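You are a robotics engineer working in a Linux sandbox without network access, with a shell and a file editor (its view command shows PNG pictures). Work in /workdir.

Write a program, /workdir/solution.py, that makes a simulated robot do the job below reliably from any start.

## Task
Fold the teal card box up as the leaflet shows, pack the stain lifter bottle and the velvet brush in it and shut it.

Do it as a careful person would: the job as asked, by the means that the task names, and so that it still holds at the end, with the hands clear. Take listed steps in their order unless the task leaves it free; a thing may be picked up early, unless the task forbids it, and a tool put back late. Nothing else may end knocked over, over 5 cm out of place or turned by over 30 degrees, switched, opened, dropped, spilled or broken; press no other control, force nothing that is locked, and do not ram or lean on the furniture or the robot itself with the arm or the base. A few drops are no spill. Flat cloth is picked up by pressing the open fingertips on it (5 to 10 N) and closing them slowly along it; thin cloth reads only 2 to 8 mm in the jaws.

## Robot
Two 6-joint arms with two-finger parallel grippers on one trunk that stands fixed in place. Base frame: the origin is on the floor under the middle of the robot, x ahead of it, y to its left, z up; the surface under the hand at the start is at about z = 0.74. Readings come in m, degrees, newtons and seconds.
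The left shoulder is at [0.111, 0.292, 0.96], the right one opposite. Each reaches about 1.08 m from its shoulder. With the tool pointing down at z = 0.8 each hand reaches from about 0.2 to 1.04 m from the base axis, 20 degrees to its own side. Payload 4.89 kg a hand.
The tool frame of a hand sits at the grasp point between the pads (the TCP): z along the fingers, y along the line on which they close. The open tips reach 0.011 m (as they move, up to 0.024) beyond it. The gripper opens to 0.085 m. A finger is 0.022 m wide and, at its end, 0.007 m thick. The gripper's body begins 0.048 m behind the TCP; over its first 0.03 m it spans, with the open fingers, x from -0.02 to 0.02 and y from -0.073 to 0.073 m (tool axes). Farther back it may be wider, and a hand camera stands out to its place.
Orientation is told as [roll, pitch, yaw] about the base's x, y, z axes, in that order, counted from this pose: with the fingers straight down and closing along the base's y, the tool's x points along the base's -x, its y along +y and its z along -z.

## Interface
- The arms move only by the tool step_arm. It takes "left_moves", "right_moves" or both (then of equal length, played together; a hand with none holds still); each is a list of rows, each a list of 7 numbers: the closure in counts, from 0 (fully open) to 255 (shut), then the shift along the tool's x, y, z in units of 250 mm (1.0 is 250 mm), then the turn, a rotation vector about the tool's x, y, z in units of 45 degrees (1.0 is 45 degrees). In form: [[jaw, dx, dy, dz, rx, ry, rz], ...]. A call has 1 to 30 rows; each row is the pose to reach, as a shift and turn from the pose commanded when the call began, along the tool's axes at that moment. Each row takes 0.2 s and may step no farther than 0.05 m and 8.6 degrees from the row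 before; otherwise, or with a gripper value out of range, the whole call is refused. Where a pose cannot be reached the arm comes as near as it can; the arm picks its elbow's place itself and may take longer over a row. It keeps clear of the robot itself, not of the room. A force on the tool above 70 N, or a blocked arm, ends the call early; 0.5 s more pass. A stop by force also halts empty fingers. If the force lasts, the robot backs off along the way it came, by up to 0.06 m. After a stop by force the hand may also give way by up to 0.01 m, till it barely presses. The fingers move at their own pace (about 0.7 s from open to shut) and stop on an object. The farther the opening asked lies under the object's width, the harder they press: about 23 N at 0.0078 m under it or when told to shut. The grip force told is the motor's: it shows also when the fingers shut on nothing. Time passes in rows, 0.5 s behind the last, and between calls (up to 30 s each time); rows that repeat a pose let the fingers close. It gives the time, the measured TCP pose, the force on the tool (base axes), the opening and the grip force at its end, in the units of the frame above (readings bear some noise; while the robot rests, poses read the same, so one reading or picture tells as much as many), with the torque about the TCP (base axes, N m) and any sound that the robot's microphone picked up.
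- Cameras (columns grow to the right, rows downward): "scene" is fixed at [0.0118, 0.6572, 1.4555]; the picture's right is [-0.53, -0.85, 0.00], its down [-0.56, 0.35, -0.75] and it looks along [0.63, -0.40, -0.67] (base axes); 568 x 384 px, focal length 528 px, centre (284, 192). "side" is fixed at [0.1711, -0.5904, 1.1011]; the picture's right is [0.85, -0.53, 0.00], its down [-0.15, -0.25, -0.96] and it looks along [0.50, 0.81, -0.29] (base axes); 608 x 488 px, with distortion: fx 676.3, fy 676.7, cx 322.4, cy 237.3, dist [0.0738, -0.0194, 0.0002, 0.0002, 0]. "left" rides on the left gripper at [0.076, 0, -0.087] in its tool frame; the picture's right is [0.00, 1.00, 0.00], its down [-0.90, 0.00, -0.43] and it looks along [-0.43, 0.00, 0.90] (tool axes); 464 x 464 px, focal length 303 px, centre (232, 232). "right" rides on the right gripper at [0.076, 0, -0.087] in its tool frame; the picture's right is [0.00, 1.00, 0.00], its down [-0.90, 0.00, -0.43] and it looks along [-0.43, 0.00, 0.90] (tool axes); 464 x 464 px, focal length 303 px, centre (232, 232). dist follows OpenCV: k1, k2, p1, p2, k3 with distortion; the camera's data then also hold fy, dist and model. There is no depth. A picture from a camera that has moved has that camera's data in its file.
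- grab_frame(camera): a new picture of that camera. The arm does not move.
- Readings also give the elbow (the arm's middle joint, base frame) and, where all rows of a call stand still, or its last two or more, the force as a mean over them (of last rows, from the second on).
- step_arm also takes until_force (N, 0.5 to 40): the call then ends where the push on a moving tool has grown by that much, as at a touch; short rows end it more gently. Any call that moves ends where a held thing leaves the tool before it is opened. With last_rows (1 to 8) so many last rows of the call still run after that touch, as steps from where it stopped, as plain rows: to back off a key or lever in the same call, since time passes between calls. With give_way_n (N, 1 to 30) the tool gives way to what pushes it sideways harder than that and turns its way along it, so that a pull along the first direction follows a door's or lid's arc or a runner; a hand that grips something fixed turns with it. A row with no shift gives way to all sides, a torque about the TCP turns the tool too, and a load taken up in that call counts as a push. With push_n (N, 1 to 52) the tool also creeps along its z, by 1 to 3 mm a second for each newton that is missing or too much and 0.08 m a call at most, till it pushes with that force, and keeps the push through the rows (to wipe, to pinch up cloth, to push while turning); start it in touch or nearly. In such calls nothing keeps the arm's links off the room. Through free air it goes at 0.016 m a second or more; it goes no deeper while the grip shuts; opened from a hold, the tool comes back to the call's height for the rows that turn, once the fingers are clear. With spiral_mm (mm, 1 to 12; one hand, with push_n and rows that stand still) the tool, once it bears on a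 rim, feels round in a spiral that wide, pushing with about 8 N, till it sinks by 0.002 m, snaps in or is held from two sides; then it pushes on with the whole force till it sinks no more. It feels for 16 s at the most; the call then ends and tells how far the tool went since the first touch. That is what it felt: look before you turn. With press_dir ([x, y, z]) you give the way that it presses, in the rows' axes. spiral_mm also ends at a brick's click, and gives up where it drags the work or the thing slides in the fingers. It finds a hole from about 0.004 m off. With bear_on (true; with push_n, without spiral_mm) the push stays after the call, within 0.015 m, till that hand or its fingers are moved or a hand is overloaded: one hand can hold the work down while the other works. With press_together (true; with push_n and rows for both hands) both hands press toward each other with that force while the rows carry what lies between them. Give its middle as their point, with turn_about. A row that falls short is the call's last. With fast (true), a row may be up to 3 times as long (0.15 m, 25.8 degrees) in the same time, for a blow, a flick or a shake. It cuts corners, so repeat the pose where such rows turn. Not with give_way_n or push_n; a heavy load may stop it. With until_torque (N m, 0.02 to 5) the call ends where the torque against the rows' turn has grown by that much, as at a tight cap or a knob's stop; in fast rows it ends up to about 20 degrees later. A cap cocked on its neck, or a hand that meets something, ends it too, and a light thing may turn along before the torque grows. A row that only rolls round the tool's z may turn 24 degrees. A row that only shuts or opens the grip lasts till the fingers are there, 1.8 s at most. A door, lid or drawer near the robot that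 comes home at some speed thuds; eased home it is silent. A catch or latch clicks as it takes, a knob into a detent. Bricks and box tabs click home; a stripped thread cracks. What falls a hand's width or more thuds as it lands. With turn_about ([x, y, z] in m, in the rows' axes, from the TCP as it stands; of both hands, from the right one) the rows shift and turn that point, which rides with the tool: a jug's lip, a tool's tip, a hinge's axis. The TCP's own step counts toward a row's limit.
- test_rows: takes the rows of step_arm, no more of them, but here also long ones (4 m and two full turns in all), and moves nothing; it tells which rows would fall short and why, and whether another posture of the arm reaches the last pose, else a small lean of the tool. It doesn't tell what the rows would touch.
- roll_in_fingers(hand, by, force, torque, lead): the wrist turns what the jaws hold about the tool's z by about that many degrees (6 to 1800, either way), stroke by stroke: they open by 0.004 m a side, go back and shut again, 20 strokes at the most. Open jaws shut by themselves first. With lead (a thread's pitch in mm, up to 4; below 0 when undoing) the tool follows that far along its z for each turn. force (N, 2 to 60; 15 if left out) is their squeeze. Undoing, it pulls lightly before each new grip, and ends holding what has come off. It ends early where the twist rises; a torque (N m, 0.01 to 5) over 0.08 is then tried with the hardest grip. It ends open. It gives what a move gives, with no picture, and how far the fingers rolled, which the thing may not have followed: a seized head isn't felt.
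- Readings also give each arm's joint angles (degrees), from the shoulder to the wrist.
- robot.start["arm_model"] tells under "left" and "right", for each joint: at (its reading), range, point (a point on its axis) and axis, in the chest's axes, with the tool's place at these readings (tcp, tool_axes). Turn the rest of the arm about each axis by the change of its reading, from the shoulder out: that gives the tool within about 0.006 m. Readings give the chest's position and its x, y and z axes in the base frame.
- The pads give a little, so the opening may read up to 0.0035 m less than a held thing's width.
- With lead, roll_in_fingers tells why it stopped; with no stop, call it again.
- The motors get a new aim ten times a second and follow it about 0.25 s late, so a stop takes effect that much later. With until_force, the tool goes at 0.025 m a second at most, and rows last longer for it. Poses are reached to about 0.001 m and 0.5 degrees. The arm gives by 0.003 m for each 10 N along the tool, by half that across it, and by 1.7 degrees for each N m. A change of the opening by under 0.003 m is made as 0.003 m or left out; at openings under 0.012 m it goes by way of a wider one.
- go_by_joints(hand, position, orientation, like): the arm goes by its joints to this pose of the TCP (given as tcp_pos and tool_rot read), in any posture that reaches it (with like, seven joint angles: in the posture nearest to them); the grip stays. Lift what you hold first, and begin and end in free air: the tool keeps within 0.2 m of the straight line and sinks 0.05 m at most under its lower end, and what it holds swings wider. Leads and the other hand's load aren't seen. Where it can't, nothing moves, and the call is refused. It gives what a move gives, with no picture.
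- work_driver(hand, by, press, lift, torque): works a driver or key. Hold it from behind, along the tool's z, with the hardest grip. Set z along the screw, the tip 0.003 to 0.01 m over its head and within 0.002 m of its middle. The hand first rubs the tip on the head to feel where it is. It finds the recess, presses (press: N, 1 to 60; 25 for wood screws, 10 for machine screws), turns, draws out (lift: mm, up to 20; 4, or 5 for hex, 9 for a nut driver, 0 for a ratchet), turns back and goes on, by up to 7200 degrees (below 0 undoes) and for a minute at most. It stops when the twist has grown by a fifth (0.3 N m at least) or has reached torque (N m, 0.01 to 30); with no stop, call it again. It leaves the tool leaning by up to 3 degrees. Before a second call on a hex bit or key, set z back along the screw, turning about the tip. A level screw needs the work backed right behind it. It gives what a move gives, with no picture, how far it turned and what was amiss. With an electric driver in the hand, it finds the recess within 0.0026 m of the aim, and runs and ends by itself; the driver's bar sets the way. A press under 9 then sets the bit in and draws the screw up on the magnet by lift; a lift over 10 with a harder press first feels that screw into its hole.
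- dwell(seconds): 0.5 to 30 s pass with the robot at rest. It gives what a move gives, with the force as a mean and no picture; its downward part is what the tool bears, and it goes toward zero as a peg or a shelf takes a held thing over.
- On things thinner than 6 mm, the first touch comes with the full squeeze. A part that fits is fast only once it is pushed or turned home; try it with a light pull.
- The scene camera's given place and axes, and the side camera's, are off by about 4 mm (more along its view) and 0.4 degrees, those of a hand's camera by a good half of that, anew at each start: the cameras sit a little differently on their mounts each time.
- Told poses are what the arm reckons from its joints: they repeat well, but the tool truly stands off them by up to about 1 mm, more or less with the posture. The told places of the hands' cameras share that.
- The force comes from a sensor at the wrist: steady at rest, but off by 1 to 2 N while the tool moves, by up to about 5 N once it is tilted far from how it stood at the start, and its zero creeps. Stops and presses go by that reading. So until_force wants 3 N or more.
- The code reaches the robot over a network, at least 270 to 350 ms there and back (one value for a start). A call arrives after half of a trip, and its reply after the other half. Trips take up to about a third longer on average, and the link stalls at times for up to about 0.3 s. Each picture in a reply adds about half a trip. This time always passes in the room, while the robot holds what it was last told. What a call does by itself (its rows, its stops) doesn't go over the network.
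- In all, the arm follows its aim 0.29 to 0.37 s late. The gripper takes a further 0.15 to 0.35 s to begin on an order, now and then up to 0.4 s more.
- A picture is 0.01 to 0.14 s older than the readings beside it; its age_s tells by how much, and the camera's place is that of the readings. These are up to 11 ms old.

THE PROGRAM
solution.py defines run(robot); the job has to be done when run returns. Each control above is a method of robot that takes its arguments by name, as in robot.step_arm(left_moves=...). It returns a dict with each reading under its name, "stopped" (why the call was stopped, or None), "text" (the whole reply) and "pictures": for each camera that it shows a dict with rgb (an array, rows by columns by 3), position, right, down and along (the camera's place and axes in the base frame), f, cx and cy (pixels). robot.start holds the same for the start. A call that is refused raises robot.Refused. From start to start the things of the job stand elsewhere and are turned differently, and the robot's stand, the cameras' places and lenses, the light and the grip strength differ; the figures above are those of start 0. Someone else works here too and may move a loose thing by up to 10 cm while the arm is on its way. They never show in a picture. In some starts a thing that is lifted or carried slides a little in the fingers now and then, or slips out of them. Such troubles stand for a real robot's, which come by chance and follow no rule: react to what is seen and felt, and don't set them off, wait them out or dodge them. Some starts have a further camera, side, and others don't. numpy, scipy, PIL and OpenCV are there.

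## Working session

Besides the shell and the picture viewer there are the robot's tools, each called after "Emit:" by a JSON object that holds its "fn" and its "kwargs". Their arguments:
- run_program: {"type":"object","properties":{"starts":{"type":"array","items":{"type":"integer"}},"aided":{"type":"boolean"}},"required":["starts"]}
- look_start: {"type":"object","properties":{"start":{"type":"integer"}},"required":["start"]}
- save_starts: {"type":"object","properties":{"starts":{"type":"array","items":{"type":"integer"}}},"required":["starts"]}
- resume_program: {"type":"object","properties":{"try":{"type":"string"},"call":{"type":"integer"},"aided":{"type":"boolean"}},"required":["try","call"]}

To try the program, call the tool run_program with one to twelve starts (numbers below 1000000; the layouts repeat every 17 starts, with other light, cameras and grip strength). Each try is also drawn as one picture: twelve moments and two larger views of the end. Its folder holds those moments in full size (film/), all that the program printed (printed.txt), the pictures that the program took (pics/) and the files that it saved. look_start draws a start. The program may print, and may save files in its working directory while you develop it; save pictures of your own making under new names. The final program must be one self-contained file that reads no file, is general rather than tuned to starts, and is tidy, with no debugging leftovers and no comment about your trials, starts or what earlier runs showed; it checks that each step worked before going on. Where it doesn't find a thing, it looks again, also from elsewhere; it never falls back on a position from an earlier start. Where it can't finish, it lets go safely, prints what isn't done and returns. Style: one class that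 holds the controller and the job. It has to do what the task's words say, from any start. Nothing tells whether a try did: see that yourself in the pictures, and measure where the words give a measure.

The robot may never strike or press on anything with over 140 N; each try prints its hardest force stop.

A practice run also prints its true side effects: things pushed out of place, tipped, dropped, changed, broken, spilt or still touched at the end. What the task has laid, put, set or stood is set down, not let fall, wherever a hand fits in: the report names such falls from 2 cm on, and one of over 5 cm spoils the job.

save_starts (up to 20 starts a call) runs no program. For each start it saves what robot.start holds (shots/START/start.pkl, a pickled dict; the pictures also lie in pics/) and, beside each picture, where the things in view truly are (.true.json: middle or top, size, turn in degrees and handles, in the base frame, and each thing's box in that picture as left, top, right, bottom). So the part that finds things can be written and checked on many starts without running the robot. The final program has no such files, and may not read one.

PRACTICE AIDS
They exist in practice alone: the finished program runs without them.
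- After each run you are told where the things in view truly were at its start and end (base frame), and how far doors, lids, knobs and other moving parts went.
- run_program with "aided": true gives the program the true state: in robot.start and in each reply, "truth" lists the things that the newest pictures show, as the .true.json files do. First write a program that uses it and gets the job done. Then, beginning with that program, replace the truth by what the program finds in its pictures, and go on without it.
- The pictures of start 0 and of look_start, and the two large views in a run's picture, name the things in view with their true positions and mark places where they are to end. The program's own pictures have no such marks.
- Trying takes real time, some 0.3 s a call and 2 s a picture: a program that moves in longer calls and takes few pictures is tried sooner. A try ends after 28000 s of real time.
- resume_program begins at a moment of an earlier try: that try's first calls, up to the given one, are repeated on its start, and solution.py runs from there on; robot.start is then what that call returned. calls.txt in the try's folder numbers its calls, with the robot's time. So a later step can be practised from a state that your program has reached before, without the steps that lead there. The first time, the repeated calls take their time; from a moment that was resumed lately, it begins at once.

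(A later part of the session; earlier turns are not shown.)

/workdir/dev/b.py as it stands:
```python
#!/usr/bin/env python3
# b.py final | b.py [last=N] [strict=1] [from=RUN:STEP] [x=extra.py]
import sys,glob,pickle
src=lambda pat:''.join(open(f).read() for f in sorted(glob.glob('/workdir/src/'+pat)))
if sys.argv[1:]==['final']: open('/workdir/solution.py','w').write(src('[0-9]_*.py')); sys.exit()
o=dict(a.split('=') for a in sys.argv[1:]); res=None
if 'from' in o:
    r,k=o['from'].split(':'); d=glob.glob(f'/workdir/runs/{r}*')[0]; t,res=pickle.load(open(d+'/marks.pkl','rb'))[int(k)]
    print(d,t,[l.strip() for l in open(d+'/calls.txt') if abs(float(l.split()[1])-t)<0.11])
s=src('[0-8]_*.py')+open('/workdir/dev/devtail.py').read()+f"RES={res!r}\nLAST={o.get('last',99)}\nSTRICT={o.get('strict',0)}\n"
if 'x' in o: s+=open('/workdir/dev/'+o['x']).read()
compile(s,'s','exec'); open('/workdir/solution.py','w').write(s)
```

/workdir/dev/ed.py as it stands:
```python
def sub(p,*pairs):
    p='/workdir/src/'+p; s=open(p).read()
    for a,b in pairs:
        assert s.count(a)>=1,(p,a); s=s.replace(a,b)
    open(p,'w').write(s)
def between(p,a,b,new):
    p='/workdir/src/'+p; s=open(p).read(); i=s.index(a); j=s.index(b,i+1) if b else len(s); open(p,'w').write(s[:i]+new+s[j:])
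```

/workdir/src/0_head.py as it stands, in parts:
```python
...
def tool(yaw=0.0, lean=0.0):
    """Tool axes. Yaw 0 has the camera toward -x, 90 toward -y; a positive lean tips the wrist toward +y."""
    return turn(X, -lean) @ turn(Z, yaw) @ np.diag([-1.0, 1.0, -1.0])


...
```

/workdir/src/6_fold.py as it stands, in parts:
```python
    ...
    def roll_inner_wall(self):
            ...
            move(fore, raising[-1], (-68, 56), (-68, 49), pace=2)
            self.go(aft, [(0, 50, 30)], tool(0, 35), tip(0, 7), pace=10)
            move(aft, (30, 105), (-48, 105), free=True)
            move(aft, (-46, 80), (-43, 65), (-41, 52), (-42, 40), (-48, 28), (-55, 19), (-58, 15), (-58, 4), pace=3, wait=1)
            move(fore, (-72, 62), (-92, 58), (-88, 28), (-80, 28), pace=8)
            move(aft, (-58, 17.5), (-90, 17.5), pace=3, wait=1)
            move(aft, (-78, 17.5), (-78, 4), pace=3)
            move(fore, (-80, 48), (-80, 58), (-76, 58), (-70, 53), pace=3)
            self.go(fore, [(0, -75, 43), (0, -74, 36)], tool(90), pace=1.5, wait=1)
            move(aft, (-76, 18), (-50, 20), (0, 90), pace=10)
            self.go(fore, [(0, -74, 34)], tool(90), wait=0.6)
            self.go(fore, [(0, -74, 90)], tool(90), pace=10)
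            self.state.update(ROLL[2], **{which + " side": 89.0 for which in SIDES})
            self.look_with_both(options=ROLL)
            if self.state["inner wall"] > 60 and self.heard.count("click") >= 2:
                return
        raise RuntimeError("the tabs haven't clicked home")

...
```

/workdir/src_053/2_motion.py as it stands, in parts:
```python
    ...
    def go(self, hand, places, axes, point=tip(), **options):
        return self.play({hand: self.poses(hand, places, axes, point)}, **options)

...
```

```bash
cd /workdir && python3 - <<'EOF'
import sys; sys.path.insert(0,'/workdir/dev')
from ed import *
sub('6_fold.py',("            self.go(fore, [(0, -74, 34)], tool(90), wait=0.6)\n",""),
 ("self.go(fore, [(0, -75, 43), (0, -74, 36)], tool(90), pace=1.5, wait=1)","self.go(fore, [(0, -75, 43), (0, -73, 35)], tool(90), pace=1.5, wait=1)"))
EOF
dev/b.py; cat dev/sum.py
```

```text
import sys,glob,re,numpy as np
for pat in sys.argv[1:]:
  for d in sorted(glob.glob(f'/workdir/runs/{pat}*')):
    step=-1; F={}; Q={}; N={}; far=[]; bad=[]
    for l in open(d+'/log.txt'):
        if l.startswith('=='):
            step=int(l.split()[1]); m=re.findall(r'\((\d+), ',l); far+=[(int(x),step-1) for x in m]
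        elif l.startswith('!!'): bad.append(f'{step}:{l[3:50].strip()}')
        elif l.startswith('L'):
            q=np.array(eval(re.search(r'\[\[.*\]\]',l).group(0))).sum(0); Q[step]=min(Q.get(step,9),q[0]/q[1]); N[step]=N.get(step,0)+1
        elif l.startswith('  '):
            for m in re.findall(r'f\[([^\]]*)\]',l): F[step]=max(F.get(step,0),np.linalg.norm([float(x) for x in m.split()]))
    print(d.split('/')[-1],'F',' '.join(f'{F.get(i,0):.0f}' for i in range(13)),'| looks',' '.join(f'{N.get(i,0)}' for i in range(1,13)),'| q',min([(round(float(v),2),k) for k,v in Q.items()] or [0]),'far',max(far or [0]),*bad)
```

Emit:
{"fn": "run_program", "kwargs": {"starts": [9010,9113,9225,9336,9440,9544,9648,9753,9857,9961], "aided": true}}

```text
start 9010: the program ran to its end; ended at 754 s after 315 calls; force stops 0; side effects: none; picture: runs/057_start9010/film.png
truly, at the start (base frame, m): teal card box middle [0.65, 0.086, 0.741], turned 17.0 degrees; stain lifter bottle middle [0.695, 0.559, 0.75], turned 1.0 degrees; teal card box inside top [0.65, 0.088, 0.743], turned 17.0 degrees; velvet brush middle [0.54, -0.133, 0.751], turned -81.0 degrees; teal card box lid flap middle [0.564, 0.368, 0.741], turned to 0.0 degrees (shut 90.0, open 0.0); teal card box left front ear middle [0.571, -0.048, 0.741], turned to -0.0 degrees (shut 90.0, open 0.0); teal card box right lid wing middle [0.691, 0.312, 0.741], turned to 0.0 degrees (shut 90.0, open 0.0); teal card box lid middle [0.591, 0.278, 0.741], turned to 0.0 degrees (shut 90.0, open 0.0); teal card box inner wall middle [0.696, -0.065, 0.741], turned to 0.0 degrees (shut 90.0, open 0.0); teal card box wall top middle [0.689, -0.039, 0.741], turned to -0.0 degrees (shut 90.0, open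 0.0); teal card box left side middle [0.54, 0.052, 0.741], turned to 0.0 degrees (shut 90.0, open 0.0); teal card box front wall middle [0.681, -0.013, 0.741], turned to -0.0 degrees (shut 90.0, open 0.0); teal card box left lid wing middle [0.49, 0.25, 0.741], turned to 0.0 degrees (shut 90.0, open 0.0); teal card box right back ear middle [0.731, 0.218, 0.741], turned to 0.0 degrees (shut 90.0, open 0.0); teal card box back wall middle [0.62, 0.185, 0.741], turned to -0.0 degrees (shut 90.0, open 0.0); teal card box left back ear middle [0.51, 0.15, 0.741], turned to 0.0 degrees (shut 90.0, open 0.0)
truly, at the end (base frame, m): teal card box middle [0.62, 0.151, 0.741], turned -4.0 degrees; stain lifter bottle middle [0.651, 0.154, 0.753], turned 86.0 degrees; teal card box inside top [0.62, 0.152, 0.743], turned -4.0 degrees; velvet brush middle [0.586, 0.158, 0.754], turned 87.0 degrees; teal card box lid middle [0.621, 0.156, 0.786], turned to 93.1 degrees (shut 90.0, open 0.0); teal card box wall top middle [0.615, 0.075, 0.789], turned to 91.1 degrees (shut 90.0, open 0.0); teal card box inner wall middle [0.615, 0.079, 0.766], turned to 88.1 degrees (shut 90.0, open 0.0); teal card box back wall middle [0.626, 0.23, 0.766], turned to 89.4 degrees (shut 90.0, open 0.0); teal card box lid flap middle [0.616, 0.082, 0.763], turned to 86.9 degrees (shut 90.0, open 0.0); teal card box right lid wing middle [0.706, 0.148, 0.768], turned to 93.6 degrees (shut 90.0, open 0.0); teal card box front wall middle [0.615, 0.071, 0.766], turned to 89.4 degrees (shut 90.0, open 0.0); teal card box left lid wing middle [0.533, 0.16, 0.768], turned to 89.5 degrees (shut 90.0, open 0.0); teal card box right side middle [0.712, 0.144, 0.766], turned to 89.5 degrees (shut 90.0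, open 0.0); teal card box left side middle [0.529, 0.157, 0.766], turned to 89.5 degrees (shut 90.0, open 0.0); teal card box right back ear middle [0.69, 0.222, 0.766], turned to 89.5 degrees (shut 90.0, open 0.0); teal card box left back ear middle [0.561, 0.231, 0.766], turned to 89.5 degrees (shut 90.0, open 0.0)
truly, parts that move: teal card box lid flap turns from 90 (shut) to 0 (open) degrees: 0 at the start, -0.1 to 117.2 on the way, 86.9 at the end; teal card box left front ear turns from 90 (shut) to 0 (open) degrees: -0 at the start, -31.3 to 158.4 on the way, 89.6 at the end; teal card box right lid wing turns from 90 (shut) to 0 (open) degrees: 0 at the start, 0 to 161.3 on the way, 93.6 at the end; teal card box lid turns from 90 (shut) to 0 (open) degrees: 0 at the start, -0.6 to 93.1 on the way, 93.1 at the end; teal card box inner wall turns from 90 (shut) to 0 (open) degrees: 0 at the start, 0 to 102.6 on the way, 88.1 at the end; teal card box wall top turns from 90 (shut) to 0 (open) degrees: -0 at the start, -0.2 to 95.4 on the way, 91.1 at the end; teal card box left side turns from 90 (shut) to 0 (open) degrees: 0 at the start, 0 to 147.6 on the way, 89.5 at the end; teal card box front wall turns from 90 (shut) to 0 (open) degrees: -0 at the start, -0.2 to 91.8 on the way, 89.4 at the end
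The box is folded, packed and shut.

start 9113: the program ran to its end; ended at 831 s after 338 calls; force stops 0; side effects: none; picture: runs/057_start9113/film.png
truly, at the start (base frame, m): teal card box middle [0.718, 0.077, 0.741], turned 15.0 degrees; stain lifter bottle middle [0.716, 0.642, 0.75], turned -169.0 degrees; teal card box inside top [0.718, 0.078, 0.743], turned 15.0 degrees; velvet brush middle [0.512, 0.099, 0.751], turned -62.0 degrees; teal card box left front ear middle [0.634, -0.055, 0.741], turned to -0.0 degrees (shut 90.0, open 0.0); teal card box wall top middle [0.752, -0.049, 0.741], turned to -0.0 degrees (shut 90.0, open 0.0); teal card box front wall middle [0.745, -0.023, 0.741], turned to -0.0 degrees (shut 90.0, open 0.0); teal card box inner wall middle [0.759, -0.075, 0.741], turned to 0.0 degrees (shut 90.0, open 0.0); teal card box left side middle [0.607, 0.047, 0.741], turned to 0.0 degrees (shut 90.0, open 0.0); scrap tray middle [0.535, 0.715, 0.755], turned -90.0 degrees; teal card box right front ear middle [0.857, 0.005, 0.741], turned to -0.0 degrees (shut 90.0, open 0.0); teal card box left back ear middle [0.58, 0.146, 0.741], turned to 0.0 degrees (shut 90.0, open 0.0); teal card box back wall middle [0.692, 0.176, 0.741], turned to -0.0 degrees (shut 90.0, open 0.0); teal card box right side middle [0.83, 0.107, 0.741], turned to 0.0 degrees (shut 90.0, open 0.0); edge foam block middle [0.655, 0.857, 0.832], turned -90.0 degrees; teal card box lid flap middle [0.642, 0.361, 0.741], turned to 0.0 degrees (shut 90.0, open 0.0)
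truly, at the end (base frame, m): teal card box middle [0.687, 0.038, 0.741], turned 2.0 degrees; stain lifter bottle middle [0.72, 0.045, 0.753], turned 91.0 degrees; teal card box inside top [0.687, 0.04, 0.743], turned 2.0 degrees; velvet brush middle [0.653, 0.036, 0.754], turned -88.0 degrees; teal card box lid middle [0.687, 0.045, 0.787], turned to 94.5 degrees (shut 90.0, open 0.0); teal card box wall top middle [0.689, -0.038, 0.789], turned to 93.5 degrees (shut 90.0, open 0.0); teal card box lid flap middle [0.689, -0.03, 0.765], turned to 85.2 degrees (shut 90.0, open 0.0); teal card box inner wall middle [0.689, -0.034, 0.765], turned to 85.6 degrees (shut 90.0, open 0.0); teal card box back wall middle [0.685, 0.118, 0.766], turned to 87.5 degrees (shut 90.0, open 0.0); teal card box right lid wing middle [0.773, 0.045, 0.768], turned to 93.1 degrees (shut 90.0, open 0.0); teal card box left lid wing middle [0.6, 0.04, 0.768], turned to 89.6 degrees (shut 90.0, open 0.0); teal card box front wall middle [0.69, -0.041, 0.766], turned to 89.4 degrees (shut 90.0, open 0.0); teal card box left side middle [0.596, 0.036, 0.766], turned to 89.6 degrees (shut 90.0, open 0.0); teal card box right side middle [0.779, 0.041, 0.766], turned to 89.6 degrees (shut 90.0, open 0.0); teal card box left back ear middle [0.621, 0.112, 0.766], turned to 89.4 degrees (shut 90.0, open 0.0); teal card box right back ear middle [0.75, 0.116, 0.766], turned to 89.4 degrees (shut 90.0, open 0.0)
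truly, parts that move: teal card box left front ear turns from 90 (shut) to 0 (open) degrees: -0 at the start, -41.2 to 157.1 on the way, 89.6 at the end; teal card box wall top turns from 90 (shut) to 0 (open) degrees: -0 at the start, -0.1 to 96.7 on the way, 93.5 at the end; teal card box front wall turns from 90 (shut) to 0 (open) degrees: -0 at the start, -0.1 to 90.7 on the way, 89.4 at the end; teal card box inner wall turns from 90 (shut) to 0 (open) degrees: 0 at the start, 0 to 104.6 on the way, 85.6 at the end; teal card box left side turns from 90 (shut) to 0 (open) degrees: 0 at the start, 0 to 149.9 on the way, 89.6 at the end; teal card box right front ear turns from 90 (shut) to 0 (open) degrees: -0 at the start, -24.2 to 158.2 on the way, 89.6 at the end; teal card box left back ear turns from 90 (shut) to 0 (open) degrees: 0 at the start, -41.1 to 160.7 on the way, 89.4 at the end; teal card box back wall turns from 90 (shut) to 0 (open) degrees: -0 at the start, -0 to 91.4 on the way, 87.5 at the end
The box is folded, packed and shut.

start 9225: the program ran to its end; ended at 791 s after 338 calls; force stops 0; side effects: velvet brush was let fall 3 cm into its place; picture: runs/057_start9225/film.png
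truly, at the start (base frame, m): teal card box middle [0.722, 0.258, 0.741], turned 10.0 degrees; stain lifter bottle middle [0.608, 0.609, 0.75], turned -7.0 degrees; teal card box inside top [0.722, 0.259, 0.743], turned 10.0 degrees; velvet brush middle [0.738, -0.035, 0.751], turned 38.0 degrees; teal card box left lid wing middle [0.583, 0.441, 0.741], turned to 0.0 degrees (shut 90.0, open 0.0); teal card box lid flap middle [0.671, 0.548, 0.741], turned to 0.0 degrees (shut 90.0, open 0.0); teal card box lid middle [0.688, 0.456, 0.741], turned to 0.0 degrees (shut 90.0, open 0.0); teal card box left back ear middle [0.591, 0.339, 0.741], turned to 0.0 degrees (shut 90.0, open 0.0); teal card box back wall middle [0.705, 0.359, 0.741], turned to -0.0 degrees (shut 90.0, open 0.0); teal card box right lid wing middle [0.791, 0.477, 0.741], turned to 0.0 degrees (shut 90.0, open 0.0); teal card box left front ear middle [0.627, 0.134, 0.741], turned to -0.0 degrees (shut 90.0, open 0.0); teal card box right back ear middle [0.818, 0.379, 0.741], turned to 0.0 degrees (shut 90.0, open 0.0); teal card box left side middle [0.609, 0.238, 0.741], turned to 0.0 degrees (shut 90.0, open 0.0); teal card box inner wall middle [0.75, 0.102, 0.741], turned to 0.0 degrees (shut 90.0, open 0.0); scrap tray middle [0.535, 0.765, 0.755], turned -90.0 degrees; teal card box wall top middle [0.745, 0.129, 0.741], turned to -0.0 degrees (shut 90.0, open 0.0)
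truly, at the end (base frame, m): teal card box middle [0.624, 0.172, 0.741], turned -10.0 degrees; stain lifter bottle middle [0.656, 0.17, 0.753], turned 80.0 degrees; teal card box inside top [0.625, 0.174, 0.743], turned -10.0 degrees; velvet brush middle [0.59, 0.181, 0.754], turned 83.0 degrees; teal card box lid middle [0.625, 0.178, 0.786], turned to 94.2 degrees (shut 90.0, open 0.0); teal card box wall top middle [0.611, 0.097, 0.79], turned to 89.1 degrees (shut 90.0, open 0.0); teal card box inner wall middle [0.611, 0.101, 0.766], turned to 90.1 degrees (shut 90.0, open 0.0); teal card box back wall middle [0.639, 0.25, 0.766], turned to 88.4 degrees (shut 90.0, open 0.0); teal card box lid flap middle [0.612, 0.105, 0.763], turned to 85.6 degrees (shut 90.0, open 0.0); teal card box right lid wing middle [0.709, 0.161, 0.768], turned to 94.0 degrees (shut 90.0, open 0.0); teal card box front wall middle [0.61, 0.094, 0.766], turned to 89.4 degrees (shut 90.0, open 0.0); teal card box left lid wing middle [0.539, 0.192, 0.768], turned to 89.6 degrees (shut 90.0, open 0.0); teal card box right side middle [0.715, 0.155, 0.766], turned to 89.6 degrees (shut 90.0, open 0.0); teal card box left side middle [0.534, 0.188, 0.766], turned to 89.6 degrees (shut 90.0, open 0.0); teal card box right back ear middle [0.701, 0.235, 0.766], turned to 90.2 degrees (shut 90.0, open 0.0); teal card box left back ear middle [0.574, 0.258, 0.766], turned to 89.5 degrees (shut 90.0, open 0.0)
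truly, parts that move: teal card box left lid wing turns from 90 (shut) to 0 (open) degrees: 0 at the start, 0 to 161.6 on the way, 89.6 at the end; teal card box lid flap turns from 90 (shut) to 0 (open) degrees: 0 at the start, 0 to 117.7 on the way, 85.6 at the end; teal card box lid turns from 90 (shut) to 0 (open) degrees: 0 at the start, -0.7 to 94.2 on the way, 94.2 at the end; teal card box left back ear turns from 90 (shut) to 0 (open) degrees: 0 at the start, -31.6 to 160.3 on the way, 89.5 at the end; teal card box back wall turns from 90 (shut) to 0 (open) degrees: -0 at the start, -0.3 to 91.4 on the way, 88.4 at the end; teal card box right lid wing turns from 90 (shut) to 0 (open) degrees: 0 at the start, 0 to 162.1 on the way, 94 at the end; teal card box left front ear turns from 90 (shut) to 0 (open) degrees: -0 at the start, -31.7 to 157 on the way, 89.6 at the end; teal card box right back ear turns from 90 (shut) to 0 (open) degrees: 0 at the start, -21.1 to 161.8 on the way, 90.2 at the end
Trying to pack the brush: the brush doesn't go down
The box is folded, packed and shut.

start 9336: the program ran to its end; ended at 733 s after 315 calls; force stops 0; side effects: none; picture: runs/057_start9336/film.png
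truly, at the start (base frame, m): teal card box middle [0.679, 0.272, 0.741], turned -158.0 degrees; stain lifter bottle middle [0.78, 0.526, 0.75], turned -53.0 degrees; teal card box inside top [0.679, 0.27, 0.743], turned -158.0 degrees; velvet brush middle [0.554, -0.04, 0.751], turned -93.0 degrees; teal card box right back ear middle [0.61, 0.133, 0.741], turned to 0.0 degrees (shut 90.0, open 0.0); teal card box right lid wing middle [0.657, 0.043, 0.741], turned to 0.0 degrees (shut 90.0, open 0.0); teal card box right side middle [0.571, 0.229, 0.741], turned to 0.0 degrees (shut 90.0, open 0.0); teal card box inner wall middle [0.62, 0.418, 0.741], turned to 0.0 degrees (shut 90.0, open 0.0); teal card box right front ear middle [0.532, 0.326, 0.741], turned to -0.0 degrees (shut 90.0, open 0.0); teal card box wall top middle [0.63, 0.393, 0.741], turned to -0.0 degrees (shut 90.0, open 0.0); scrap tray middle [0.535, 0.765, 0.755], turned -90.0 degrees; teal card box front wall middle [0.64, 0.368, 0.741], turned to -0.0 degrees (shut 90.0, open 0.0); teal card box back wall middle [0.717, 0.176, 0.741], turned to -0.0 degrees (shut 90.0, open 0.0); teal card box lid middle [0.753, 0.085, 0.741], turned to 0.0 degrees (shut 90.0, open 0.0); teal card box lid flap middle [0.788, -0.002, 0.741], turned to 0.0 degrees (shut 90.0, open 0.0); teal card box left front ear middle [0.747, 0.412, 0.741], turned to -0.0 degrees (shut 90.0, open 0.0)
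truly, at the end (base frame, m): teal card box middle [0.657, 0.309, 0.741], turned -163.0 degrees; stain lifter bottle middle [0.688, 0.316, 0.753], turned -73.0 degrees; teal card box inside top [0.658, 0.307, 0.743], turned -163.0 degrees; velvet brush middle [0.625, 0.294, 0.754], turned 107.0 degrees; teal card box lid middle [0.659, 0.302, 0.786], turned to 94.4 degrees (shut 90.0, open 0.0); teal card box wall top middle [0.635, 0.381, 0.789], turned to 91.6 degrees (shut 90.0, open 0.0); teal card box back wall middle [0.68, 0.232, 0.766], turned to 88.0 degrees (shut 90.0, open 0.0); teal card box inner wall middle [0.636, 0.378, 0.766], turned to 87.5 degrees (shut 90.0, open 0.0); teal card box lid flap middle [0.637, 0.374, 0.764], turned to 85.3 degrees (shut 90.0, open 0.0); teal card box left lid wing middle [0.741, 0.329, 0.768], turned to 92.3 degrees (shut 90.0, open 0.0); teal card box right lid wing middle [0.575, 0.279, 0.768], turned to 90.2 degrees (shut 90.0, open 0.0); teal card box front wall middle [0.634, 0.385, 0.766], turned to 89.4 degrees (shut 90.0, open 0.0); teal card box right side middle [0.569, 0.282, 0.766], turned to 89.6 degrees (shut 90.0, open 0.0); teal card box left side middle [0.745, 0.335, 0.766], turned to 89.6 degrees (shut 90.0, open 0.0); teal card box right back ear middle [0.617, 0.217, 0.766], turned to 89.5 degrees (shut 90.0, open 0.0); teal card box left back ear middle [0.741, 0.255, 0.766], turned to 89.5 degrees (shut 90.0, open 0.0)
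truly, parts that move: teal card box right back ear turns from 90 (shut) to 0 (open) degrees: 0 at the start, -34.3 to 161.3 on the way, 89.5 at the end; teal card box right lid wing turns from 90 (shut) to 0 (open) degrees: 0 at the start, 0 to 161.6 on the way, 90.2 at the end; teal card box right side turns from 90 (shut) to 0 (open) degrees: 0 at the start, 0 to 148.3 on the way, 89.6 at the end; teal card box inner wall turns from 90 (shut) to 0 (open) degrees: 0 at the start, 0 to 104 on the way, 87.5 at the end; teal card box right front ear turns from 90 (shut) to 0 (open) degrees: -0 at the start, -34.4 to 159.6 on the way, 89.6 at the end; teal card box wall top turns from 90 (shut) to 0 (open) degrees: -0 at the start, -0.1 to 96.6 on the way, 91.6 at the end; teal card box front wall turns from 90 (shut) to 0 (open) degrees: -0 at the start, -0.1 to 91 on the way, 89.4 at the end; teal card box back wall turns from 90 (shut) to 0 (open) degrees: -0 at the start, -0.1 to 91.3 on the way, 88 at the end
The box is folded, packed and shut.

start 9440: the program ran to its end; ended at 829 s after 348 calls; force stops 0; side effects: none; picture: runs/057_start9440/film.png
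truly, at the start (base frame, m): teal card box middle [0.593, 0.325, 0.741], turned 170.0 degrees; stain lifter bottle middle [0.621, 0.587, 0.75], turned 18.0 degrees; teal card box inside top [0.593, 0.324, 0.743], turned 170.0 degrees; velvet brush middle [0.583, -0.055, 0.751], turned -119.0 degrees; teal card box lid flap middle [0.544, 0.035, 0.741], turned to 0.0 degrees (shut 90.0, open 0.0); teal card box lid middle [0.559, 0.127, 0.741], turned to 0.0 degrees (shut 90.0, open 0.0); teal card box left lid wing middle [0.663, 0.106, 0.741], turned to 0.0 degrees (shut 90.0, open 0.0); teal card box right lid wing middle [0.455, 0.142, 0.741], turned to 0.0 degrees (shut 90.0, open 0.0); teal card box right front ear middle [0.497, 0.448, 0.741], turned to -0.0 degrees (shut 90.0, open 0.0); teal card box back wall middle [0.576, 0.224, 0.741], turned to -0.0 degrees (shut 90.0, open 0.0); teal card box right side middle [0.479, 0.345, 0.741], turned to 0.0 degrees (shut 90.0, open 0.0); teal card box left back ear middle [0.69, 0.205, 0.741], turned to 0.0 degrees (shut 90.0, open 0.0); teal card box front wall middle [0.611, 0.427, 0.741], turned to -0.0 degrees (shut 90.0, open 0.0); teal card box wall top middle [0.615, 0.454, 0.741], turned to -0.0 degrees (shut 90.0, open 0.0); teal card box inner wall middle [0.62, 0.481, 0.741], turned to 0.0 degrees (shut 90.0, open 0.0); teal card box right back ear middle [0.462, 0.244, 0.741], turned to 0.0 degrees (shut 90.0, open 0.0)
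truly, at the end (base frame, m): teal card box middle [0.625, 0.306, 0.741], turned 175.0 degrees; stain lifter bottle middle [0.656, 0.3, 0.753], turned 85.0 degrees; teal card box inside top [0.625, 0.304, 0.743], turned 175.0 degrees; velvet brush middle [0.589, 0.305, 0.754], turned -95.0 degrees; teal card box lid middle [0.624, 0.301, 0.786], turned to 92.6 degrees (shut 90.0, open 0.0); teal card box wall top middle [0.631, 0.382, 0.789], turned to 91.7 degrees (shut 90.0, open 0.0); teal card box back wall middle [0.618, 0.227, 0.766], turned to 89.9 degrees (shut 90.0, open 0.0); teal card box inner wall middle [0.631, 0.378, 0.766], turned to 87.5 degrees (shut 90.0, open 0.0); teal card box lid flap middle [0.63, 0.374, 0.763], turned to 87.5 degrees (shut 90.0, open 0.0); teal card box left lid wing middle [0.71, 0.296, 0.768], turned to 93.1 degrees (shut 90.0, open 0.0); teal card box front wall middle [0.631, 0.385, 0.766], turned to 89.4 degrees (shut 90.0, open 0.0); teal card box right lid wing middle [0.538, 0.31, 0.768], turned to 90.0 degrees (shut 90.0, open 0.0); teal card box left side middle [0.716, 0.298, 0.766], turned to 89.5 degrees (shut 90.0, open 0.0); teal card box right side middle [0.533, 0.314, 0.766], turned to 89.5 degrees (shut 90.0, open 0.0); teal card box left back ear middle [0.683, 0.225, 0.766], turned to 89.6 degrees (shut 90.0, open 0.0); teal card box right back ear middle [0.554, 0.236, 0.766], turned to 89.6 degrees (shut 90.0, open 0.0)
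truly, parts that move: teal card box lid flap turns from 90 (shut) to 0 (open) degrees: 0 at the start, 0 to 118.9 on the way, 87.5 at the end; teal card box lid turns from 90 (shut) to 0 (open) degrees: 0 at the start, -0.7 to 92.6 on the way, 92.6 at the end; teal card box left lid wing turns from 90 (shut) to 0 (open) degrees: 0 at the start, 0 to 160.4 on the way, 93.1 at the end; teal card box right lid wing turns from 90 (shut) to 0 (open) degrees: 0 at the start, 0 to 163.1 on the way, 90 at the end; teal card box right front ear turns from 90 (shut) to 0 (open) degrees: -0 at the start, -47.1 to 158.5 on the way, 89.6 at the end; teal card box back wall turns from 90 (shut) to 0 (open) degrees: -0 at the start, -0.2 to 91.4 on the way, 89.9 at the end; teal card box right side turns from 90 (shut) to 0 (open) degrees: 0 at the start, 0 to 151.4 on the way, 89.5 at the end; teal card box left back ear turns from 90 (shut) to 0 (open) degrees: 0 at the start, -26.9 to 160.4 on the way, 89.6 at the end
The box is folded, packed and shut.

start 9544: the program ran to its end; ended at 795 s after 335 calls; force stops 0; side effects: none; picture: runs/057_start9544/film.png
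truly, at the start (base frame, m): teal card box middle [0.617, 0.401, 0.741], turned -170.0 degrees; stain lifter bottle middle [0.717, 0.719, 0.75], turned -94.0 degrees; teal card box inside top [0.617, 0.399, 0.743], turned -170.0 degrees; velvet brush middle [0.732, -0.019, 0.751], turned -27.0 degrees; teal card box right front ear middle [0.485, 0.484, 0.741], turned to -0.0 degrees (shut 90.0, open 0.0); teal card box right side middle [0.503, 0.381, 0.741], turned to 0.0 degrees (shut 90.0, open 0.0); teal card box inner wall middle [0.59, 0.556, 0.741], turned to 0.0 degrees (shut 90.0, open 0.0); teal card box wall top middle [0.595, 0.529, 0.741], turned to -0.0 degrees (shut 90.0, open 0.0); teal card box front wall middle [0.599, 0.502, 0.741], turned to -0.0 degrees (shut 90.0, open 0.0); teal card box right lid wing middle [0.548, 0.181, 0.741], turned to 0.0 degrees (shut 90.0, open 0.0); teal card box right back ear middle [0.521, 0.28, 0.741], turned to 0.0 degrees (shut 90.0, open 0.0); scrap tray middle [0.535, 0.815, 0.755], turned -90.0 degrees; teal card box lid flap middle [0.668, 0.11, 0.741], turned to 0.0 degrees (shut 90.0, open 0.0); teal card box lid middle [0.652, 0.202, 0.741], turned to 0.0 degrees (shut 90.0, open 0.0); teal card box left front ear middle [0.713, 0.524, 0.741], turned to -0.0 degrees (shut 90.0, open 0.0); teal card box back wall middle [0.635, 0.299, 0.741], turned to -0.0 degrees (shut 90.0, open 0.0)
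truly, at the end (base frame, m): teal card box middle [0.616, 0.348, 0.741], turned 179.0 degrees; stain lifter bottle middle [0.648, 0.342, 0.753], turned -91.0 degrees; teal card box inside top [0.616, 0.346, 0.743], turned 179.0 degrees; velvet brush middle [0.582, 0.348, 0.754], turned 89.0 degrees; teal card box lid middle [0.616, 0.341, 0.787], turned to 94.3 degrees (shut 90.0, open 0.0); teal card box wall top middle [0.618, 0.424, 0.789], turned to 91.2 degrees (shut 90.0, open 0.0); teal card box lid flap middle [0.617, 0.415, 0.765], turned to 85.4 degrees (shut 90.0, open 0.0); teal card box back wall middle [0.615, 0.268, 0.766], turned to 87.5 degrees (shut 90.0, open 0.0); teal card box inner wall middle [0.618, 0.42, 0.766], turned to 87.9 degrees (shut 90.0, open 0.0); teal card box left lid wing middle [0.702, 0.342, 0.769], turned to 92.5 degrees (shut 90.0, open 0.0); teal card box right lid wing middle [0.529, 0.345, 0.769], turned to 89.7 degrees (shut 90.0, open 0.0); teal card box front wall middle [0.618, 0.427, 0.766], turned to 89.4 degrees (shut 90.0, open 0.0); teal card box right side middle [0.525, 0.349, 0.766], turned to 89.6 degrees (shut 90.0, open 0.0); teal card box left side middle [0.708, 0.346, 0.766], turned to 89.6 degrees (shut 90.0, open 0.0); teal card box right back ear middle [0.55, 0.273, 0.766], turned to 89.4 degrees (shut 90.0, open 0.0); teal card box left back ear middle [0.68, 0.271, 0.766], turned to 89.4 degrees (shut 90.0, open 0.0)
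truly, parts that move: teal card box right front ear turns from 90 (shut) to 0 (open) degrees: -0 at the start, -36 to 158.2 on the way, 89.6 at the end; teal card box right side turns from 90 (shut) to 0 (open) degrees: 0 at the start, 0 to 148.7 on the way, 89.6 at the end; teal card box inner wall turns from 90 (shut) to 0 (open) degrees: 0 at the start, 0 to 103.7 on the way, 87.9 at the end; teal card box wall top turns from 90 (shut) to 0 (open) degrees: -0 at the start, -0.2 to 97 on the way, 91.2 at the end; teal card box front wall turns from 90 (shut) to 0 (open) degrees: -0 at the start, -0.1 to 91.4 on the way, 89.4 at the end; teal card box right lid wing turns from 90 (shut) to 0 (open) degrees: 0 at the start, 0 to 162.7 on the way, 89.7 at the end; teal card box right back ear turns from 90 (shut) to 0 (open) degrees: 0 at the start, -35.9 to 161.7 on the way, 89.4 at the end; teal card box lid flap turns from 90 (shut) to 0 (open) degrees: 0 at the start, -0.1 to 121.7 on the way, 85.4 at the end
The box is folded, packed and shut.

start 9648: the program ran to its end; ended at 739 s after 309 calls; force stops 0; side effects: none; picture: runs/057_start9648/film.png
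truly, at the start (base frame, m): teal card box middle [0.634, 0.361, 0.741], turned 172.0 degrees; stain lifter bottle middle [0.601, 0.624, 0.75], turned -142.0 degrees; teal card box inside top [0.634, 0.359, 0.743], turned 172.0 degrees; velvet brush middle [0.552, -0.036, 0.751], turned 10.0 degrees; teal card box lid flap middle [0.595, 0.069, 0.741], turned to 0.0 degrees (shut 90.0, open 0.0); teal card box lid middle [0.607, 0.161, 0.741], turned to 0.0 degrees (shut 90.0, open 0.0); teal card box right lid wing middle [0.502, 0.172, 0.741], turned to 0.0 degrees (shut 90.0, open 0.0); teal card box left lid wing middle [0.711, 0.144, 0.741], turned to 0.0 degrees (shut 90.0, open 0.0); teal card box back wall middle [0.62, 0.258, 0.741], turned to -0.0 degrees (shut 90.0, open 0.0); teal card box right back ear middle [0.506, 0.274, 0.741], turned to 0.0 degrees (shut 90.0, open 0.0); teal card box left back ear middle [0.735, 0.243, 0.741], turned to 0.0 degrees (shut 90.0, open 0.0); teal card box right front ear middle [0.534, 0.48, 0.741], turned to -0.0 degrees (shut 90.0, open 0.0); teal card box right side middle [0.52, 0.376, 0.741], turned to 0.0 degrees (shut 90.0, open 0.0); box leaflet middle [0.924, 0.189, 0.873], turned -85.0 degrees
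truly, at the end (base frame, m): teal card box middle [0.632, 0.337, 0.741], turned -173.0 degrees; stain lifter bottle middle [0.665, 0.341, 0.753], turned 97.0 degrees; teal card box inside top [0.632, 0.336, 0.743], turned -173.0 degrees; velvet brush middle [0.598, 0.331, 0.754], turned 97.0 degrees; teal card box lid middle [0.633, 0.331, 0.786], turned to 93.9 degrees (shut 90.0, open 0.0); teal card box wall top middle [0.623, 0.413, 0.789], turned to 91.3 degrees (shut 90.0, open 0.0); teal card box inner wall middle [0.623, 0.409, 0.766], turned to 87.9 degrees (shut 90.0, open 0.0); teal card box back wall middle [0.642, 0.258, 0.766], turned to 88.7 degrees (shut 90.0, open 0.0); teal card box lid flap middle [0.624, 0.405, 0.763], turned to 86.0 degrees (shut 90.0, open 0.0); teal card box right lid wing middle [0.546, 0.322, 0.768], turned to 89.4 degrees (shut 90.0, open 0.0); teal card box left lid wing middle [0.718, 0.344, 0.768], turned to 93.4 degrees (shut 90.0, open 0.0); teal card box front wall middle [0.622, 0.416, 0.766], turned to 89.4 degrees (shut 90.0, open 0.0); teal card box right side middle [0.541, 0.326, 0.766], turned to 89.5 degrees (shut 90.0, open 0.0); teal card box left side middle [0.723, 0.349, 0.766], turned to 89.6 degrees (shut 90.0, open 0.0); teal card box right back ear middle [0.577, 0.254, 0.766], turned to 89.5 degrees (shut 90.0, open 0.0); teal card box left back ear middle [0.706, 0.27, 0.766], turned to 89.7 degrees (shut 90.0, open 0.0)
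truly, parts that move: teal card box lid flap turns from 90 (shut) to 0 (open) degrees: 0 at the start, 0 to 118.5 on the way, 86 at the end; teal card box lid turns from 90 (shut) to 0 (open) degrees: 0 at the start, -0.6 to 93.9 on the way, 93.9 at the end; teal card box right lid wing turns from 90 (shut) to 0 (open) degrees: 0 at the start, 0 to 161.4 on the way, 89.4 at the end; teal card box left lid wing turns from 90 (shut) to 0 (open) degrees: 0 at the start, 0 to 161.1 on the way, 93.4 at the end; teal card box back wall turns from 90 (shut) to 0 (open) degrees: -0 at the start, -0 to 91.4 on the way, 88.7 at the end; teal card box right back ear turns from 90 (shut) to 0 (open) degrees: 0 at the start, -40.1 to 160 on the way, 89.5 at the end; teal card box left back ear turns from 90 (shut) to 0 (open) degrees: 0 at the start, -26.5 to 159.4 on the way, 89.7 at the end; teal card box right front ear turns from 90 (shut) to 0 (open) degrees: -0 at the start, -40.1 to 158.9 on the way, 89.6 at the end
The box is folded, packed and shut.

start 9753: the program ran to its end; ended at 801 s after 333 calls; force stops 0; side effects: none; picture: runs/057_start9753/film.png
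truly, at the start (base frame, m): teal card box middle [0.626, 0.386, 0.741], turned -174.0 degrees; stain lifter bottle middle [0.75, 0.716, 0.75], turned 28.0 degrees; teal card box inside top [0.626, 0.384, 0.743], turned -174.0 degrees; velvet brush middle [0.732, -0.018, 0.751], turned -162.0 degrees; teal card box right front ear middle [0.5, 0.478, 0.741], turned to -0.0 degrees (shut 90.0, open 0.0); teal card box inner wall middle [0.61, 0.543, 0.741], turned to 0.0 degrees (shut 90.0, open 0.0); teal card box right lid wing middle [0.543, 0.172, 0.741], turned to 0.0 degrees (shut 90.0, open 0.0); teal card box wall top middle [0.612, 0.516, 0.741], turned to -0.0 degrees (shut 90.0, open 0.0); teal card box front wall middle [0.615, 0.489, 0.741], turned to -0.0 degrees (shut 90.0, open 0.0); teal card box right back ear middle [0.522, 0.272, 0.741], turned to 0.0 degrees (shut 90.0, open 0.0); teal card box lid flap middle [0.657, 0.093, 0.741], turned to 0.0 degrees (shut 90.0, open 0.0); scrap tray middle [0.585, 0.815, 0.755], turned -90.0 degrees; teal card box right side middle [0.511, 0.374, 0.741], turned to 0.0 degrees (shut 90.0, open 0.0); teal card box lid middle [0.647, 0.186, 0.741], turned to 0.0 degrees (shut 90.0, open 0.0); teal card box back wall middle [0.637, 0.283, 0.741], turned to -0.0 degrees (shut 90.0, open 0.0); teal card box left front ear middle [0.73, 0.502, 0.741], turned to -0.0 degrees (shut 90.0, open 0.0)
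truly, at the end (base frame, m): teal card box middle [0.675, 0.304, 0.741], turned -178.0 degrees; stain lifter bottle middle [0.708, 0.301, 0.753], turned -89.0 degrees; teal card box inside top [0.675, 0.302, 0.743], turned -178.0 degrees; velvet brush middle [0.641, 0.298, 0.754], turned -89.0 degrees; teal card box lid middle [0.675, 0.297, 0.786], turned to 94.0 degrees (shut 90.0, open 0.0); teal card box wall top middle [0.673, 0.38, 0.789], turned to 91.6 degrees (shut 90.0, open 0.0); teal card box inner wall middle [0.673, 0.376, 0.766], turned to 87.6 degrees (shut 90.0, open 0.0); teal card box back wall middle [0.677, 0.224, 0.766], turned to 88.4 degrees (shut 90.0, open 0.0); teal card box lid flap middle [0.673, 0.372, 0.764], turned to 85.8 degrees (shut 90.0, open 0.0); teal card box left lid wing middle [0.761, 0.302, 0.768], turned to 92.7 degrees (shut 90.0, open 0.0); teal card box right lid wing middle [0.588, 0.297, 0.768], turned to 89.7 degrees (shut 90.0, open 0.0); teal card box front wall middle [0.673, 0.383, 0.766], turned to 89.4 degrees (shut 90.0, open 0.0); teal card box left side middle [0.767, 0.306, 0.766], turned to 89.6 degrees (shut 90.0, open 0.0); teal card box right side middle [0.583, 0.301, 0.766], turned to 89.6 degrees (shut 90.0, open 0.0); teal card box left back ear middle [0.742, 0.23, 0.766], turned to 89.8 degrees (shut 90.0, open 0.0); teal card box right back ear middle [0.612, 0.226, 0.766], turned to 89.5 degrees (shut 90.0, open 0.0)
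truly, parts that move: teal card box right front ear turns from 90 (shut) to 0 (open) degrees: -0 at the start, -43 to 158.3 on the way, 89.6 at the end; teal card box inner wall turns from 90 (shut) to 0 (open) degrees: 0 at the start, 0 to 104.1 on the way, 87.6 at the end; teal card box right lid wing turns from 90 (shut) to 0 (open) degrees: 0 at the start, 0 to 162.5 on the way, 89.7 at the end; teal card box wall top turns from 90 (shut) to 0 (open) degrees: -0 at the start, -0.3 to 96.9 on the way, 91.6 at the end; teal card box front wall turns from 90 (shut) to 0 (open) degrees: -0 at the start, -0.1 to 90.6 on the way, 89.4 at the end; teal card box right back ear turns from 90 (shut) to 0 (open) degrees: 0 at the start, -43 to 159.7 on the way, 89.5 at the end; teal card box lid flap turns from 90 (shut) to 0 (open) degrees: 0 at the start, -0.1 to 118.6 on the way, 85.8 at the end; teal card box right side turns from 90 (shut) to 0 (open) degrees: 0 at the start, 0 to 150.4 on the way, 89.6 at the end
The box is folded, packed and shut.

start 9857: the program ran to its end; ended at 832 s after 339 calls; force stops 0; side effects: none; picture: runs/057_start9857/film.png
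truly, at the start (base frame, m): teal card box middle [0.639, 0.345, 0.741], turned 167.0 degrees; stain lifter bottle middle [0.569, 0.613, 0.75], turned 117.0 degrees; teal card box inside top [0.639, 0.343, 0.743], turned 167.0 degrees; velvet brush middle [0.81, -0.065, 0.751], turned -104.0 degrees; teal card box right front ear middle [0.551, 0.473, 0.741], turned to -0.0 degrees (shut 90.0, open 0.0); teal card box lid flap middle [0.572, 0.058, 0.741], turned to 0.0 degrees (shut 90.0, open 0.0); teal card box inner wall middle [0.675, 0.498, 0.741], turned to 0.0 degrees (shut 90.0, open 0.0); teal card box wall top middle [0.669, 0.472, 0.741], turned to -0.0 degrees (shut 90.0, open 0.0); teal card box front wall middle [0.663, 0.445, 0.741], turned to -0.0 degrees (shut 90.0, open 0.0); teal card box right side middle [0.527, 0.371, 0.741], turned to 0.0 degrees (shut 90.0, open 0.0); teal card box right lid wing middle [0.49, 0.17, 0.741], turned to 0.0 degrees (shut 90.0, open 0.0); teal card box lid middle [0.593, 0.149, 0.741], turned to 0.0 degrees (shut 90.0, open 0.0); teal card box right back ear middle [0.504, 0.271, 0.741], turned to 0.0 degrees (shut 90.0, open 0.0); scrap tray middle [0.535, 0.765, 0.755], turned -90.0 degrees; teal card box left lid wing middle [0.695, 0.122, 0.741], turned to 0.0 degrees (shut 90.0, open 0.0); teal card box back wall middle [0.616, 0.244, 0.741], turned to -0.0 degrees (shut 90.0, open 0.0)
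truly, at the end (base frame, m): teal card box middle [0.658, 0.321, 0.741], turned -179.0 degrees; stain lifter bottle middle [0.69, 0.322, 0.753], turned 90.0 degrees; teal card box inside top [0.658, 0.32, 0.743], turned -179.0 degrees; velvet brush middle [0.623, 0.316, 0.754], turned -89.0 degrees; teal card box lid middle [0.658, 0.314, 0.787], turned to 94.2 degrees (shut 90.0, open 0.0); teal card box wall top middle [0.657, 0.397, 0.789], turned to 91.4 degrees (shut 90.0, open 0.0); teal card box lid flap middle [0.657, 0.389, 0.765], turned to 85.5 degrees (shut 90.0, open 0.0); teal card box inner wall middle [0.657, 0.394, 0.766], turned to 87.8 degrees (shut 90.0, open 0.0); teal card box back wall middle [0.659, 0.241, 0.766], turned to 87.6 degrees (shut 90.0, open 0.0); teal card box left lid wing middle [0.745, 0.318, 0.769], turned to 91.8 degrees (shut 90.0, open 0.0); teal card box right lid wing middle [0.571, 0.316, 0.769], turned to 90.0 degrees (shut 90.0, open 0.0); teal card box front wall middle [0.657, 0.401, 0.766], turned to 89.4 degrees (shut 90.0, open 0.0); teal card box left side middle [0.75, 0.322, 0.766], turned to 89.6 degrees (shut 90.0, open 0.0); teal card box right side middle [0.567, 0.32, 0.766], turned to 89.6 degrees (shut 90.0, open 0.0); teal card box left back ear middle [0.724, 0.246, 0.766], turned to 89.7 degrees (shut 90.0, open 0.0); teal card box right back ear middle [0.594, 0.245, 0.766], turned to 90.3 degrees (shut 90.0, open 0.0)
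truly, parts that move: teal card box right front ear turns from 90 (shut) to 0 (open) degrees: -0 at the start, -45.1 to 159.8 on the way, 89.6 at the end; teal card box lid flap turns from 90 (shut) to 0 (open) degrees: 0 at the start, 0 to 120.7 on the way, 85.5 at the end; teal card box inner wall turns from 90 (shut) to 0 (open) degrees: 0 at the start, 0 to 103.4 on the way, 87.8 at the end; teal card box wall top turns from 90 (shut) to 0 (open) degrees: -0 at the start, -0.2 to 97.1 on the way, 91.4 at the end; teal card box front wall turns from 90 (shut) to 0 (open) degrees: -0 at the start, -0.1 to 90.6 on the way, 89.4 at the end; teal card box right side turns from 90 (shut) to 0 (open) degrees: 0 at the start, 0 to 150.9 on the way, 89.6 at the end; teal card box right lid wing turns from 90 (shut) to 0 (open) degrees: 0 at the start, 0 to 161.6 on the way, 90 at the end; teal card box lid turns from 90 (shut) to 0 (open) degrees: 0 at the start, -0.7 to 94.2 on the way, 94.2 at the end
The box is folded, packed and shut.

start 9961: the program ran to its end; ended at 905 s after 372 calls; force stops 0; side effects: none; picture: runs/057_start9961/film.png
truly, at the start (base frame, m): teal card box middle [0.671, 0.406, 0.741], turned 155.0 degrees; stain lifter bottle middle [0.573, 0.697, 0.75], turned -74.0 degrees; teal card box inside top [0.67, 0.404, 0.743], turned 155.0 degrees; velvet brush middle [0.774, 0.057, 0.751], turned -162.0 degrees; scrap tray middle [0.585, 0.865, 0.755], turned -90.0 degrees
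truly, at the end (base frame, m): teal card box middle [0.674, 0.309, 0.741], turned -178.0 degrees; stain lifter bottle middle [0.707, 0.307, 0.753], turned -88.0 degrees; teal card box inside top [0.674, 0.308, 0.743], turned -178.0 degrees; velvet brush middle [0.639, 0.307, 0.754], turned -88.0 degrees; teal card box lid middle [0.674, 0.304, 0.786], turned to 93.2 degrees (shut 90.0, open 0.0); teal card box wall top middle [0.672, 0.385, 0.789], turned to 91.4 degrees (shut 90.0, open 0.0); teal card box inner wall middle [0.672, 0.382, 0.766], turned to 87.8 degrees (shut 90.0, open 0.0); teal card box back wall middle [0.677, 0.23, 0.766], turned to 89.4 degrees (shut 90.0, open 0.0); teal card box lid flap middle [0.672, 0.378, 0.763], turned to 86.8 degrees (shut 90.0, open 0.0); teal card box left lid wing middle [0.76, 0.309, 0.768], turned to 92.8 degrees (shut 90.0, open 0.0); teal card box front wall middle [0.672, 0.389, 0.766], turned to 89.4 degrees (shut 90.0, open 0.0); teal card box right lid wing middle [0.587, 0.303, 0.768], turned to 89.4 degrees (shut 90.0, open 0.0); teal card box left side middle [0.766, 0.312, 0.766], turned to 89.5 degrees (shut 90.0, open 0.0); teal card box right side middle [0.582, 0.306, 0.766], turned to 89.5 degrees (shut 90.0, open 0.0); teal card box left back ear middle [0.741, 0.236, 0.766], turned to 89.5 degrees (shut 90.0, open 0.0); teal card box right back ear middle [0.612, 0.232, 0.766], turned to 89.8 degrees (shut 90.0, open 0.0)
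truly, parts that move: teal card box right front ear turns from 90 (shut) to 0 (open) degrees: -0 at the start, -39.5 to 159.6 on the way, 89.6 at the end; teal card box lid flap turns from 90 (shut) to 0 (open) degrees: 0 at the start, -0.1 to 123.5 on the way, 86.8 at the end; teal card box right side turns from 90 (shut) to 0 (open) degrees: 0 at the start, 0 to 149.5 on the way, 89.5 at the end; teal card box front wall turns from 90 (shut) to 0 (open) degrees: -0 at the start, -0.1 to 91.1 on the way, 89.4 at the end; teal card box wall top turns from 90 (shut) to 0 (open) degrees: -0 at the start, -0.2 to 97 on the way, 91.4 at the end; teal card box inner wall turns from 90 (shut) to 0 (open) degrees: 0 at the start, 0 to 101.3 on the way, 87.8 at the end; teal card box left lid wing turns from 90 (shut) to 0 (open) degrees: 0 at the start, 0 to 159.8 on the way, 92.8 at the end; teal card box lid turns from 90 (shut) to 0 (open) degrees: 0 at the start, -2.1 to 93.2 on the way, 93.2 at the end
The box is folded, packed and shut.
```

```bash
cd /workdir; cp -r src src_057; python3 dev/sum.py 057; cat runs/057_start9225/log.txt | cut -c1-170 | sed -n '/== 11/,/== 12/p'
```

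```text
057_start9010 F 6 15 53 1 13 37 30 55 26 4 3 3 14 | looks 3 7 4 3 2 5 3 11 2 2 2 3 | q (0.96, 8) far (800, 2)
057_start9113 F 8 13 47 1 11 35 33 49 27 4 2 3 13 | looks 5 7 4 3 2 5 3 11 2 2 2 3 | q (0.94, 8) far (801, 2)
057_start9225 F 7 12 55 1 12 33 29 57 25 2 1 1 16 | looks 5 7 4 3 2 5 3 12 2 2 2 3 | q (0.93, 8) far (803, 2) 11:the brush doesn't go down
057_start9336 F 6 13 37 1 10 41 32 40 31 2 2 5 15 | looks 2 8 4 3 2 5 3 11 2 2 2 3 | q (0.95, 5) far (792, 5)
057_start9440 F 5 14 36 1 9 39 30 35 37 2 1 2 16 | looks 3 9 4 4 2 5 3 12 2 2 2 3 | q (0.9, 5) far (758, 5)
057_start9544 F 5 13 36 1 11 38 28 37 34 3 1 3 12 | looks 3 9 4 3 2 5 3 12 2 2 2 3 | q (0.97, 4) far (787, 5)
057_start9648 F 7 12 36 1 12 38 28 45 32 4 2 3 16 | looks 2 7 4 3 2 5 3 11 2 2 2 3 | q (0.87, 12) far (791, 5)
057_start9753 F 6 13 35 1 13 38 28 45 32 3 2 2 15 | looks 4 7 4 3 2 5 3 11 2 2 2 3 | q (0.92, 5) far (789, 5)
057_start9857 F 5 12 37 1 9 37 28 44 32 2 3 1 12 | looks 2 10 4 3 2 5 3 13 2 2 2 3 | q (0.92, 5) far (789, 5)
057_start9961 F 7 12 37 1 11 38 29 42 32 2 2 3 13 | looks 4 10 4 3 2 5 3 13 2 2 2 3 | q (0.93, 4) far (793, 5)
== 11 pack the brush 693.0 before: [(753, 689.6), (561, 682.9)]
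   696.7 F [ -0.2   2.7 204.9] f[-0.9  0.2 -0.1]   
   698.1 B [  0.2 227.2 205.2] f[-0.7 -0.2  0.2]   
L45 err [-0.1  1.  -0. ] [[125, 130], [210, 210]] wt=96(89)  0.2s
   702.9 B [-243.   469.4  275.9] f[-0.5  0.1  0.2]   
   705.2 F [ 148.6 -186.2  128.7] f[-0.4  0.8 -0.1] g66   
spot brush [737.3 -34.6] 37.1 1.0 [-0.7  0.4] -0.9
   708.0 F [ 148.5 -184.5   56.1] f[0.  0.5 0.7] g66   
   711.2 F [ 148.6 -184.1    1.8] f[-0.1  0.2  0. ] g66   
   714.0 F [ 148.5 -184.3    1.9] f[-0.5  0.8  0.2] g38   
   715.4 F [ 148.4 -184.3   18.3] f[-0.   1.2 -0.6] g38   brush@[737. -35. 767.] y37.0 t0  
   719.8 F [-34.1   2.4  72.7] f[-0.3  0.7 -0.5] g38   brush@[592. 182. 807.] y79.0 t1  
   722.0 F [-34.8   2.2  37.9] f[-0.2  0.4  0.2] g24   brush@[590. 182. 754.] y83.0 t0  stopped in row 2 (right hand): the held thing left the tool; the comma
!! the brush doesn't go down
   724.0 B [-242.8  469.3  276. ] f[-0.8 -0.1 -0.1]   
   725.9 F [-34.8   2.2  37.9] f[-0.4  0.3  0.5]   
   727.5 F [-34.9   1.7 110. ] f[0.1 0.7 0.2]   
== 11 pack the brush 727.5 before: [(755, 693.0), (551, 696.7)]
   729.2 F [  0.3   2.7 205. ] f[ 0.2  0.8 -0.2]   
   733.9 B [ -0.3 227.  205.4] f[-1.   0.8  0.3]   
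L46 err [-0.2  1.1 -0. ] [[123, 127], [198, 199]] wt=97(89)  0.2s
spot brush [588.1 183.2] 83.2 1.0 [-1.9  1.2] 0.2
== 12 shut the lid 733.9 before: [(753, 727.5), (551, 729.2)]
```

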